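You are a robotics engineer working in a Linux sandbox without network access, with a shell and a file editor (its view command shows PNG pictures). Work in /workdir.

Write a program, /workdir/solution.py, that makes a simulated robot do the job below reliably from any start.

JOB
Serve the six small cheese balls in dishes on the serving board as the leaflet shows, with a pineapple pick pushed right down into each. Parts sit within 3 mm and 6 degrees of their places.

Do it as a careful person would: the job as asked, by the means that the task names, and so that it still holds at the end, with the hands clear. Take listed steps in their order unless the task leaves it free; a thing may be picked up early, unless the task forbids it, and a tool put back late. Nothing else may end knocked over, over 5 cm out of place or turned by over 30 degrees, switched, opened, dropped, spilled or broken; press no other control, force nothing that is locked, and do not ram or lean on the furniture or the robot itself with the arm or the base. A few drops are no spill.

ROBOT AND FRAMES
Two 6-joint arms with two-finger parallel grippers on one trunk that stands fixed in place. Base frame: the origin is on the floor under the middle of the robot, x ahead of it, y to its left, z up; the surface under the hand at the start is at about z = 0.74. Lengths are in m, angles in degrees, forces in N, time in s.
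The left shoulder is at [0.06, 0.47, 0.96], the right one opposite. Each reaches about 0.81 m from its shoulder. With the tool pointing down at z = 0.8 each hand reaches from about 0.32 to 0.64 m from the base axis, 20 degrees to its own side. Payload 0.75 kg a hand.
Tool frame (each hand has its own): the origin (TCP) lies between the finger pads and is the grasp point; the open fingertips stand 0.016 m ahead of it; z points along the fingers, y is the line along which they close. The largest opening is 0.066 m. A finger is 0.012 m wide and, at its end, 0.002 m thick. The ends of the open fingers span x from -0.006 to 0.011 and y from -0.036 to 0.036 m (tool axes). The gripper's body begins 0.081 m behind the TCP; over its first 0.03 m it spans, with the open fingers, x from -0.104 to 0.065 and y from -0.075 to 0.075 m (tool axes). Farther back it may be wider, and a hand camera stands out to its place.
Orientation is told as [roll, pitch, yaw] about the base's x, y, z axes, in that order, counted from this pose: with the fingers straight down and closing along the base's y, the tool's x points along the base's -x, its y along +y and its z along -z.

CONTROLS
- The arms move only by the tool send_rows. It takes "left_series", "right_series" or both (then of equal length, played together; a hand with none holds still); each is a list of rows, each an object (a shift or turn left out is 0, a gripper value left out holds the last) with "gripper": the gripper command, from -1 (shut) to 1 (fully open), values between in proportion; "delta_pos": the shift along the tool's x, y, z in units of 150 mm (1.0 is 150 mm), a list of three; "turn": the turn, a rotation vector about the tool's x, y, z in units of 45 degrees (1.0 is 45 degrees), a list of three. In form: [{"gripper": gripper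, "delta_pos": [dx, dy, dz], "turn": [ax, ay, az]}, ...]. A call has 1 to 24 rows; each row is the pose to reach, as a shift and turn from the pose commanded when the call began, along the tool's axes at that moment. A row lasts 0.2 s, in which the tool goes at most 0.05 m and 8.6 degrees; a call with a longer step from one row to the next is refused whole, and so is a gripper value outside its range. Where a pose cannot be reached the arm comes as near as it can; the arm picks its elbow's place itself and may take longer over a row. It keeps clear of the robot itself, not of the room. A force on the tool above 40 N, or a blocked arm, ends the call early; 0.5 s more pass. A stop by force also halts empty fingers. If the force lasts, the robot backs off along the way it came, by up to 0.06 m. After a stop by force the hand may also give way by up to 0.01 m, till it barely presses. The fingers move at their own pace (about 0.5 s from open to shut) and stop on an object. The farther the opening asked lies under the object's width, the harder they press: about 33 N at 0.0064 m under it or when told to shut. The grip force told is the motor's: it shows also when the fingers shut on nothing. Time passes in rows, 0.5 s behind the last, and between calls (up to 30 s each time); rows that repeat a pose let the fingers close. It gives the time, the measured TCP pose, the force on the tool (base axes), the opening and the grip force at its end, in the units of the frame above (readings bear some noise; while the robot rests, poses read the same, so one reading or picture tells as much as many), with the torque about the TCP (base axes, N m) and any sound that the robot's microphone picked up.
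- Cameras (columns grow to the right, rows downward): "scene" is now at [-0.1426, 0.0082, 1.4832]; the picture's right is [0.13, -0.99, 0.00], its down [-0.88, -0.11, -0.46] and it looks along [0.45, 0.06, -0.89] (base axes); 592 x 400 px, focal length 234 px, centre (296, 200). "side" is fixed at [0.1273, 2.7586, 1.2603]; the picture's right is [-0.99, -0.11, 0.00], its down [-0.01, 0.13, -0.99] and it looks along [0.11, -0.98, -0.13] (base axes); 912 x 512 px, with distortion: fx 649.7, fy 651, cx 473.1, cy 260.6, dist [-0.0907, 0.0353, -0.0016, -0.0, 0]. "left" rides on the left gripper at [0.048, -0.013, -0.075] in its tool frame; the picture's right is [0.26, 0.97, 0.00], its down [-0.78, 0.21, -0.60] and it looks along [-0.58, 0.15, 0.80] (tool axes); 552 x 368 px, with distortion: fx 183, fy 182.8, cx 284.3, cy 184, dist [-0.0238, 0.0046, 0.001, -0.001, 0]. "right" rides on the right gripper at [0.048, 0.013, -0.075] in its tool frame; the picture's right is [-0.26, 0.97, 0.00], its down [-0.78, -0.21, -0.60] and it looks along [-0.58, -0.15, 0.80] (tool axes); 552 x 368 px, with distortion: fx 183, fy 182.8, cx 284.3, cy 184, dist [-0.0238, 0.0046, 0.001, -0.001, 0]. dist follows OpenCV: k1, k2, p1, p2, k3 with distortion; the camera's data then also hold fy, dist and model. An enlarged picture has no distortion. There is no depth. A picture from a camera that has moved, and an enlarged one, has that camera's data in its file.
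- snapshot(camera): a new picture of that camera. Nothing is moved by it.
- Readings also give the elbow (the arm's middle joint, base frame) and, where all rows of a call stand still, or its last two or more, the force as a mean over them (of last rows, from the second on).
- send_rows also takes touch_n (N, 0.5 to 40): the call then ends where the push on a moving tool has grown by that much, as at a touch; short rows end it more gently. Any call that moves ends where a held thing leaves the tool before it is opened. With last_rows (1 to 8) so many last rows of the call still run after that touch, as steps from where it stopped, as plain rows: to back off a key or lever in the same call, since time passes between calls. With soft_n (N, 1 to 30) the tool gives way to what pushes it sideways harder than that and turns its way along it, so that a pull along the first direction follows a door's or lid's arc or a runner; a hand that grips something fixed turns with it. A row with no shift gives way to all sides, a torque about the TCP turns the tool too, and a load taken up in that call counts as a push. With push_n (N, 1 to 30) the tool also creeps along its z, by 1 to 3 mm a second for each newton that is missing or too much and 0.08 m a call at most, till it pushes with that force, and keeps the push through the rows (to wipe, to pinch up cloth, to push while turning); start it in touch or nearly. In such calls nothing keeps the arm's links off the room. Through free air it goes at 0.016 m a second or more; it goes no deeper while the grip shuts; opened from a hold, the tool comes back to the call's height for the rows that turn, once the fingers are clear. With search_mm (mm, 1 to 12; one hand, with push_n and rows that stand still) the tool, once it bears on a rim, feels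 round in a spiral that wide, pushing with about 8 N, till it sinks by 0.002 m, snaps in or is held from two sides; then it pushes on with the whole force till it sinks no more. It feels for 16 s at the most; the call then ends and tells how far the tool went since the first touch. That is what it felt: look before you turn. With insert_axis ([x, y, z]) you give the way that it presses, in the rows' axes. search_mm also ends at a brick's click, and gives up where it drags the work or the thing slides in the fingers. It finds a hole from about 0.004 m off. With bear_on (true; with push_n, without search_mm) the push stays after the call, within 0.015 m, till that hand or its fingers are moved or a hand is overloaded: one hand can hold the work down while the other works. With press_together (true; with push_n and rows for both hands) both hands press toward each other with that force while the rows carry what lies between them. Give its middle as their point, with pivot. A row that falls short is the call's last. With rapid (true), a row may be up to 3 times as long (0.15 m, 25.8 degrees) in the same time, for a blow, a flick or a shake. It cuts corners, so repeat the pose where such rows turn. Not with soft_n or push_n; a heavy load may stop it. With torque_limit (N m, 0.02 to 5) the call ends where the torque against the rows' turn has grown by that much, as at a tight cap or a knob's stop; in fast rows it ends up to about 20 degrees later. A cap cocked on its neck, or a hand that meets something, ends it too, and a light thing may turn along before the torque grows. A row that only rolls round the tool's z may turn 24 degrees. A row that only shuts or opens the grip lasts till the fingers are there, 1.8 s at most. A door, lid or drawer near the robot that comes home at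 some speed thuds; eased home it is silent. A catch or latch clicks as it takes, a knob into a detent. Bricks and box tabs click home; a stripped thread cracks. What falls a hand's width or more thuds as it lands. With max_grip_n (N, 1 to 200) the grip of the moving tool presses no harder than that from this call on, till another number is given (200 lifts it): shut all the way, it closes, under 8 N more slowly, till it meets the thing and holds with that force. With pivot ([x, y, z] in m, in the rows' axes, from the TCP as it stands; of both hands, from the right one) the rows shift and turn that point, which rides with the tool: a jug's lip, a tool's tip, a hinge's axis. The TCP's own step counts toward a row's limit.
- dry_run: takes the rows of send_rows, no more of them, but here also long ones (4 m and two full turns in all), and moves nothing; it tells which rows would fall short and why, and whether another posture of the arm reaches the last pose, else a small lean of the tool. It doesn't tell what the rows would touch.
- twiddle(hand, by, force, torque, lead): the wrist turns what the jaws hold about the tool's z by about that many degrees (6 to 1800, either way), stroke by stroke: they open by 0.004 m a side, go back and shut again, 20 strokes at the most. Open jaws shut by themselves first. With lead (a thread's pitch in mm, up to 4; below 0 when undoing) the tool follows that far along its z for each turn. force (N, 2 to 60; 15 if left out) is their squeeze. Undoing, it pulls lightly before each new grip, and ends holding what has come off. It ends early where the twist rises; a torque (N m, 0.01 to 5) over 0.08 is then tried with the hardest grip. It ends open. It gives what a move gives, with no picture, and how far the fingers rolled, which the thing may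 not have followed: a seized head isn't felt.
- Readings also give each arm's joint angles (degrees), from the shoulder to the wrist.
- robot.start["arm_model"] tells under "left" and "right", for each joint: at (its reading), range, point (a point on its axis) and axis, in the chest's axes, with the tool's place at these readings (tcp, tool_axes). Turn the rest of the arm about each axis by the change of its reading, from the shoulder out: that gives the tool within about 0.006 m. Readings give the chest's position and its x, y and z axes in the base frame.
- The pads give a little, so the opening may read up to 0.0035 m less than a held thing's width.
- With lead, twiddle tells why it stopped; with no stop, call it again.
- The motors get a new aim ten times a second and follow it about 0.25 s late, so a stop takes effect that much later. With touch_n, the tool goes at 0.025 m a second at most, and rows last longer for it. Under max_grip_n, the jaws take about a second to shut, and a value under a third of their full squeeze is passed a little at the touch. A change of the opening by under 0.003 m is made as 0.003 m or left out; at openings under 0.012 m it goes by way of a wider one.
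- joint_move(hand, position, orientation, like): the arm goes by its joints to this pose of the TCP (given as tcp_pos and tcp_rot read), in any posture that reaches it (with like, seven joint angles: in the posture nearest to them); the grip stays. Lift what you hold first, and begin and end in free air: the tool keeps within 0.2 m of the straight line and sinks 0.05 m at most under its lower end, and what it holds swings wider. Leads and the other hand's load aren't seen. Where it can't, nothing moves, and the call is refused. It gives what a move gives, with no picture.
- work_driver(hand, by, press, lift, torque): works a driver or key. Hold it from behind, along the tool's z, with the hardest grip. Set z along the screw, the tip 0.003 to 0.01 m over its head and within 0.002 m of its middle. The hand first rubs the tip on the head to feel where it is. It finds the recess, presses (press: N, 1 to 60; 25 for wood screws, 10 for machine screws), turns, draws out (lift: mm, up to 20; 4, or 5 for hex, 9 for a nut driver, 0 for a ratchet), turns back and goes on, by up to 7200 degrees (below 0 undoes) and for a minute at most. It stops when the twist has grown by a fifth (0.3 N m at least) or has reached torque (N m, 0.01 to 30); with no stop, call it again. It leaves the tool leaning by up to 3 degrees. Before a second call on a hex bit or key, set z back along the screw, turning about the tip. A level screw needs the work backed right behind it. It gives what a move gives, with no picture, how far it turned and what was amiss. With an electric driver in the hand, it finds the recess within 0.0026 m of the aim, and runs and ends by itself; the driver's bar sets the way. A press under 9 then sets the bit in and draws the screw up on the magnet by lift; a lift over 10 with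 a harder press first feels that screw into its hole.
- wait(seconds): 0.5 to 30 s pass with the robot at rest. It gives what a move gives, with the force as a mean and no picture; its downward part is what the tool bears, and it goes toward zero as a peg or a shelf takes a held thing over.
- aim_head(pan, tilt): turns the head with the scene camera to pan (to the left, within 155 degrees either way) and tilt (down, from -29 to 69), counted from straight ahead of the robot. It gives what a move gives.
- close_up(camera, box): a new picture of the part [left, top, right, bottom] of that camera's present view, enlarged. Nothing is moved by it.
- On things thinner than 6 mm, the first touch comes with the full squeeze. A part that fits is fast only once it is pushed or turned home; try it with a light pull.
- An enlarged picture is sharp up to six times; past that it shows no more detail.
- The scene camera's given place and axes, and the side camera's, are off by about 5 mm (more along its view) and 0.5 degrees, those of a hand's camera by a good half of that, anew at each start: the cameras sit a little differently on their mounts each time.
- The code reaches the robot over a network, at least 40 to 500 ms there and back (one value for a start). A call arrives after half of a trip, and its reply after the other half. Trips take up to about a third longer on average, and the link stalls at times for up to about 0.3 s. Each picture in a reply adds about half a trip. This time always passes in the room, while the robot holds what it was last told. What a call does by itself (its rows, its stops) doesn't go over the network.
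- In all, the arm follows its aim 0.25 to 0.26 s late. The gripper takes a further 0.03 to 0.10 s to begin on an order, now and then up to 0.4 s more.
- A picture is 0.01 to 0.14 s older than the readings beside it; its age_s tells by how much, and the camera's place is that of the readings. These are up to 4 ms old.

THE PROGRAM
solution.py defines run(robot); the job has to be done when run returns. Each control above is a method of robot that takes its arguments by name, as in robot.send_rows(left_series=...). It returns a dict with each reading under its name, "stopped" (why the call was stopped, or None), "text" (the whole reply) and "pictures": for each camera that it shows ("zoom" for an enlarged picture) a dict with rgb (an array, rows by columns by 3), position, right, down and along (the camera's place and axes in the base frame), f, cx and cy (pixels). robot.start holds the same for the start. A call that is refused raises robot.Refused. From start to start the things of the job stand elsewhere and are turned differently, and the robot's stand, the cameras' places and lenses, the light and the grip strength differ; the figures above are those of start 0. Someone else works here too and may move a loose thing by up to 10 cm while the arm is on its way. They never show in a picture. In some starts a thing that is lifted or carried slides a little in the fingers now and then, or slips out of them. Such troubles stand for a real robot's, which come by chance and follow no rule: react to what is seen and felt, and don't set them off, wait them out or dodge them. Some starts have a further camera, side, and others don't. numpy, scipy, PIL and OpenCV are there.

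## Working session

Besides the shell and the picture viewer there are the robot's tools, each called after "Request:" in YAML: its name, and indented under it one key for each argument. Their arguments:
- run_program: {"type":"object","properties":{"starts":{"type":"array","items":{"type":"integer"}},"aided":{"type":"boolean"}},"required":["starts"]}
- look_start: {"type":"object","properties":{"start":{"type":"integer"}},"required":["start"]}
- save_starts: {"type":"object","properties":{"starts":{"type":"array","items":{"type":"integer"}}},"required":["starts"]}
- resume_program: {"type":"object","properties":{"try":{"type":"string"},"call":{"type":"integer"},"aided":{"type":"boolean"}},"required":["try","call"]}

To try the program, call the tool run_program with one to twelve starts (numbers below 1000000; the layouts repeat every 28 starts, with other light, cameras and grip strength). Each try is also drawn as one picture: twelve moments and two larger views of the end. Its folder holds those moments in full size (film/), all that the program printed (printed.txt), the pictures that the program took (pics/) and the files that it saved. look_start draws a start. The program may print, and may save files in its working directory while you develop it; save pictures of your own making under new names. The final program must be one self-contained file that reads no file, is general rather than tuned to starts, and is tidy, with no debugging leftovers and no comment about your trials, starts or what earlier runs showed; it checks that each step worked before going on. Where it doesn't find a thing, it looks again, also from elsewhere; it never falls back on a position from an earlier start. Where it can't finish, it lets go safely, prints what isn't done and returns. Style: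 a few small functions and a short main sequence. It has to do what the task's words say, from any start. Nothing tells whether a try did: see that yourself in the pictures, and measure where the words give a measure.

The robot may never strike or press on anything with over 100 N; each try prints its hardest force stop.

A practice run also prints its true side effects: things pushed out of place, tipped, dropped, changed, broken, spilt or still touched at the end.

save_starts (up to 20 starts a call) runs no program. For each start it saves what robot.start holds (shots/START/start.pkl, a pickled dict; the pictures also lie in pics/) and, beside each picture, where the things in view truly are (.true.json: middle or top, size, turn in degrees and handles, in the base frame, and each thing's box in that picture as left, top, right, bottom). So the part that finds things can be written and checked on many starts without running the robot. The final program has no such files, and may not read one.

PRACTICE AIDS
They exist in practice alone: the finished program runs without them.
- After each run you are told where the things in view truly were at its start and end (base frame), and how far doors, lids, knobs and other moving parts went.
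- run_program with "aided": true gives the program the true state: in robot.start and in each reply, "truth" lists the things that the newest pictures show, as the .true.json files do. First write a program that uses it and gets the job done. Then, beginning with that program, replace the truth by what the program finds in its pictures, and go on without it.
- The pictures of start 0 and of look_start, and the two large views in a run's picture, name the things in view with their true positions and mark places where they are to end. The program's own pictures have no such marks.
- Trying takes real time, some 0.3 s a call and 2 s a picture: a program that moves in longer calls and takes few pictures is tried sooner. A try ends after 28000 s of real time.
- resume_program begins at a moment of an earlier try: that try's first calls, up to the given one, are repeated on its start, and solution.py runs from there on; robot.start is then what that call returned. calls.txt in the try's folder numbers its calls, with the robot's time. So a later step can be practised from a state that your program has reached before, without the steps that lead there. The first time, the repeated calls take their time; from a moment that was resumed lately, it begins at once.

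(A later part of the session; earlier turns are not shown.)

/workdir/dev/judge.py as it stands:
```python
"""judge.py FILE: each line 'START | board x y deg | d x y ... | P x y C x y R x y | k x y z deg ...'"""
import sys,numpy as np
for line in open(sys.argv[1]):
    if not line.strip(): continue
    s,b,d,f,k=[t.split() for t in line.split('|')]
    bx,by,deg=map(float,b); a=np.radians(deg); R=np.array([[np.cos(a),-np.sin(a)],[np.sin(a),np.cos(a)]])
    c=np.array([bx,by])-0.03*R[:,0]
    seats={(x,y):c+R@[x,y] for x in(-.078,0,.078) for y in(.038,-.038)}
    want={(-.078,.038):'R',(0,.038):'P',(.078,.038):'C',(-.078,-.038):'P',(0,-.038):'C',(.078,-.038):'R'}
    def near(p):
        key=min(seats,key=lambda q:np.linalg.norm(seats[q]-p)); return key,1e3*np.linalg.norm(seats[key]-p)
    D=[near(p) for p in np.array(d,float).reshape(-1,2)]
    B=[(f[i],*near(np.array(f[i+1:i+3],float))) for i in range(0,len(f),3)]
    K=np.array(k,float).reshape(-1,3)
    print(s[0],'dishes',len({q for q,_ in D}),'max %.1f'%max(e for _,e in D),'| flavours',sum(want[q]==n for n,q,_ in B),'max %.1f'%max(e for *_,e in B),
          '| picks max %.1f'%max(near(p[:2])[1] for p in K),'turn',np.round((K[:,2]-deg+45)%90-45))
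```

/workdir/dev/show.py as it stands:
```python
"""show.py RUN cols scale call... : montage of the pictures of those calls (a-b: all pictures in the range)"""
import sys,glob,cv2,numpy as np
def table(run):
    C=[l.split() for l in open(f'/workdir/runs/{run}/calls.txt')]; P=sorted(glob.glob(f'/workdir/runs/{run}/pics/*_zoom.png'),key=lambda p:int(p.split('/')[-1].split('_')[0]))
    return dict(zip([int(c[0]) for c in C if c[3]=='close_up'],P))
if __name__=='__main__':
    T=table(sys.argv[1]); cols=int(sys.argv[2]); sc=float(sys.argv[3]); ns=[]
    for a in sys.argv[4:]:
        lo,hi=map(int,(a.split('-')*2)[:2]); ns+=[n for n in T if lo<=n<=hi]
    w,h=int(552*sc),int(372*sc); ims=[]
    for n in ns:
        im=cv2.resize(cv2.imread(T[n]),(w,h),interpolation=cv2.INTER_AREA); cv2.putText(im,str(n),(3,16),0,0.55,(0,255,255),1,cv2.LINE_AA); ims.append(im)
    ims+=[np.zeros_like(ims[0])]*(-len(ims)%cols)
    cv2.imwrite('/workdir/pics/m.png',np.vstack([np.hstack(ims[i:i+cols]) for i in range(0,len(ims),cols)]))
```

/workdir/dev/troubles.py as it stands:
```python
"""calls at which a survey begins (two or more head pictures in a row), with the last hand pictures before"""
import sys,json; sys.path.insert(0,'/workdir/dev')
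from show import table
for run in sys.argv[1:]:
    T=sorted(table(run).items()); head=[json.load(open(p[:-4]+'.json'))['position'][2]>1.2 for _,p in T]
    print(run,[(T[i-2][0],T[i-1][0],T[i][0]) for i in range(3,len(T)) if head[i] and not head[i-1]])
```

View /workdir/pics/m.png

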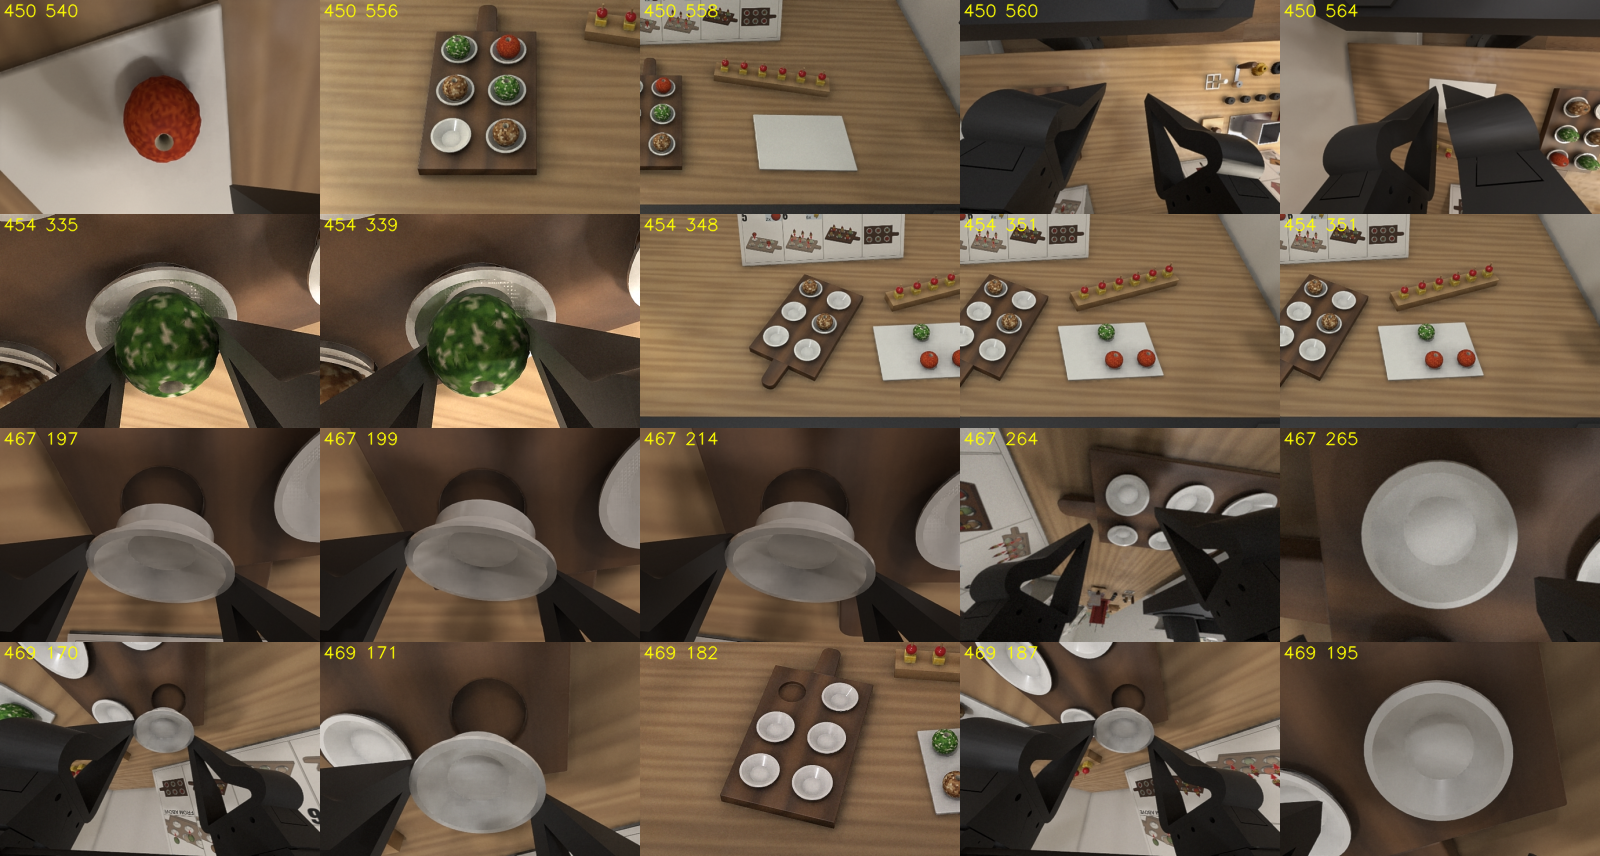

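```bash
cd /workdir && cmp solution.py dev/main_v13.py && echo SAME && python3 -m py_compile solution.py && echo COMPILES && wc solution.py && grep -nE "open\(|pickle|truth|imwrite|\.save\(|np\.load|start [0-9]|trial|debug" solution.py; awk 'length>120' solution.py | wc -l; grep -nE "^(import|from) " solution.py; tail -70 solution.py
```

```text
SAME
COMPILES
 1414  9559 76400 solution.py
1035:                    self.reopen(seat, kind.layer)
1189:            self.reopen(seat, kind.layer - 1)
1307:    def reopen(self, seat, layer):
1359:        self.reopen(seat, PICK.layer)
0
7:import copy
8:from collections import Counter, namedtuple
9:from contextlib import suppress
11:import cv2
12:import numpy as np
13:from scipy.optimize import least_squares
14:from scipy.spatial.transform import Rotation
15:from scipy.stats import qmc
                self.adjust(arm, kind, seat, stack, held)
            else:
                self.lift(arm, part, held, lean)
        final = seat == self.goal and (kind is not PICK or lean > STEEP)
        if arm.load:
            self.put(arm, seat, final)
        if final:
            self.check(arm, seat, kind)

    def inspect(self, seat):
        """Looks at a finished seat once more; it is done only if it still sits well."""
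        place = self.seat(seat, PICK)
        costs = {arm: self.postures(arm, PICK, place, self.board.axes)[0] + 3 * arm.parked for arm in self.arms}
        arm = min(costs, key=lambda arm: costs[arm].min())
        self.reopen(seat, PICK.layer)
        self.hover(arm, PICK, place, self.board.axes, LEANS[costs[arm].argmin()], 0.055)
        if self.misfit(arm, seat, PICK) < 0.77:
            self.layers[seat] = len(LAYERS)

    def recover(self):
        """Gets the hands clear after a trouble; a part that keeps giving trouble is put back."""
        self.troubles, self.parts = self.troubles + 1, []
        for arm in self.arms:
            if arm.load and self.troubles % 3 == 0:
                self.put_back(arm)
            elif not arm.load and not arm.parked:
                arm.let_go(arm.width + 0.007)
        self.park()

    def attempt(self, action, *arguments):
        try:
            action(*arguments)
        except (Trouble, self.robot.Refused) as trouble:
            print("Trouble:", trouble)
            with suppress(Trouble, self.robot.Refused):
                self.recover()

    def serve(self):
        for _ in range(MOST_MOVES):
            step = self.next_step()
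            if step and self.troubles <= MOST_TROUBLES:
                self.attempt(self.advance, *step)

    def review(self):
        """Goes over the finished board, where a dish may have shifted in its recess; tells if that left work to do."""
        if self.next_step():
            return False
        self.attempt(self.find_dishes)
        for seat in np.argsort([self.seat(k, DISH)[1] for k in range(len(SEATS))]):
            self.attempt(self.inspect, seat)
        return bool(self.next_step())

    def leave(self):
        """Ends with empty hands, out of the way."""
        if self.holder():
            self.attempt(self.put_back, self.holder())
        self.attempt(self.park)


def run(robot):
    job = Job(robot)
    if job.prepare():
        job.serve()
        for _ in range(3):
            if not job.review():
                break
            job.serve()
    job.leave()
    step = job.next_step()
    print(f"Not done: the {step[0]} on seats {step[2]}, and the steps after it." if step else "All six are served.")
```

```bash
cd /workdir && ls dev/ends | tail -3; python3 dev/judge.py dev/ends/039.txt 2>&1 | tail -30; python3 dev/troubles.py 039 2>&1 | tail -70
```

```text
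034.txt
035.txt
039.txt
449 dishes 6 max 1.4 | flavours 6 max 1.4 | picks max 1.4 turn [0. 0. 0.]
454 dishes 6 max 2.3 | flavours 6 max 2.5 | picks max 2.5 turn [0. 0. 0.]
460 dishes 6 max 1.8 | flavours 6 max 1.4 | picks max 1.4 turn [1. 0. 1.]
467 dishes 6 max 1.8 | flavours 6 max 2.5 | picks max 2.5 turn [0. 0. 1.]
468 dishes 6 max 2.4 | flavours 6 max 2.4 | picks max 1.5 turn [1. 1. 0.]
469 dishes 6 max 1.9 | flavours 6 max 1.0 | picks max 0.8 turn [-1.  0.  0.]
472 dishes 6 max 1.9 | flavours 6 max 1.4 | picks max 1.1 turn [ 0. -1. -1.]
474 dishes 6 max 2.0 | flavours 6 max 1.7 | picks max 0.7 turn [0. 0. 0.]
479 dishes 6 max 1.3 | flavours 6 max 2.1 | picks max 2.1 turn [-1. -1. -1.]
489 dishes 6 max 2.5 | flavours 6 max 2.4 | picks max 2.4 turn [0. 0. 0.]
493 dishes 6 max 1.9 | flavours 6 max 1.5 | picks max 1.5 turn [0. 0. 0.]
Traceback (most recent call last):
  File "/workdir/dev/troubles.py", line 5, in <module>
    T=sorted(table(run).items()); head=[json.load(open(p[:-4]+'.json'))['position'][2]>1.2 for _,p in T]
             ~~~~~^^^^^
  File "/workdir/dev/show.py", line 4, in table
    C=[l.split() for l in open(f'/workdir/runs/{run}/calls.txt')]; P=sorted(glob.glob(f'/workdir/runs/{run}/pics/*_zoom.png'),key=lambda p:int(p.split('/')[-1].split('_')[0]))
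                          ~~~~^^^^^^^^^^^^^^^^^^^^^^^^^^^^^^^^^^
FileNotFoundError: [Errno 2] No such file or directory: '/workdir/runs/039/calls.txt'
```

```bash
cd /workdir && for d in runs/039*; do echo "== $d"; grep -vE "^\s*$" $d/printed.txt | cut -c1-140 | head -14; done
```

```text
== runs/039_start449
All six are served.
== runs/039_start450
Trouble: the fingers missed the dish
Trouble: stopped in row 9 (right hand): the held thing left the tool; the commanded pose is now the measured one
Trouble: the paprika ball is not where it was seen
Trouble: no paprika ball is found
Trouble: no paprika ball is found
Trouble: no paprika ball is found
Trouble: no paprika ball is found
Trouble: no paprika ball is found
Trouble: no paprika ball is found
Trouble: no paprika ball is found
Not done: the paprika ball on seats [1], and the steps after it.
== runs/039_start454
Trouble: the hand does not get there
All six are served.
== runs/039_start460
Trouble: stopped in row 7 (left hand): the held thing left the tool; the commanded pose is now the measured one
Trouble: stopped in row 9 (right hand): the held thing left the tool; the commanded pose is now the measured one
Trouble: stopped in row 13 (right hand): the held thing left the tool; the commanded pose is now the measured one
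All six are served.
== runs/039_start467
Trouble: the part does not show between the fingers
Trouble: the part does not show between the fingers
All six are served.
== runs/039_start468
Trouble: no hand can bring the dish to its seat
Trouble: no hand can bring the dish to its seat
Trouble: no hand can bring the dish to its seat
Trouble: stopped in row 9 (right hand): the held thing left the tool; the commanded pose is now the measured one
All six are served.
== runs/039_start469
Trouble: the hand does not get there
All six are served.
== runs/039_start472
All six are served.
== runs/039_start474
Trouble: the fingers missed the dish
All six are served.
== runs/039_start479
All six are served.
== runs/039_start489
Trouble: the paprika ball is not where it was seen
All six are served.
== runs/039_start493
Trouble: the fingers missed the dish
All six are served.
```

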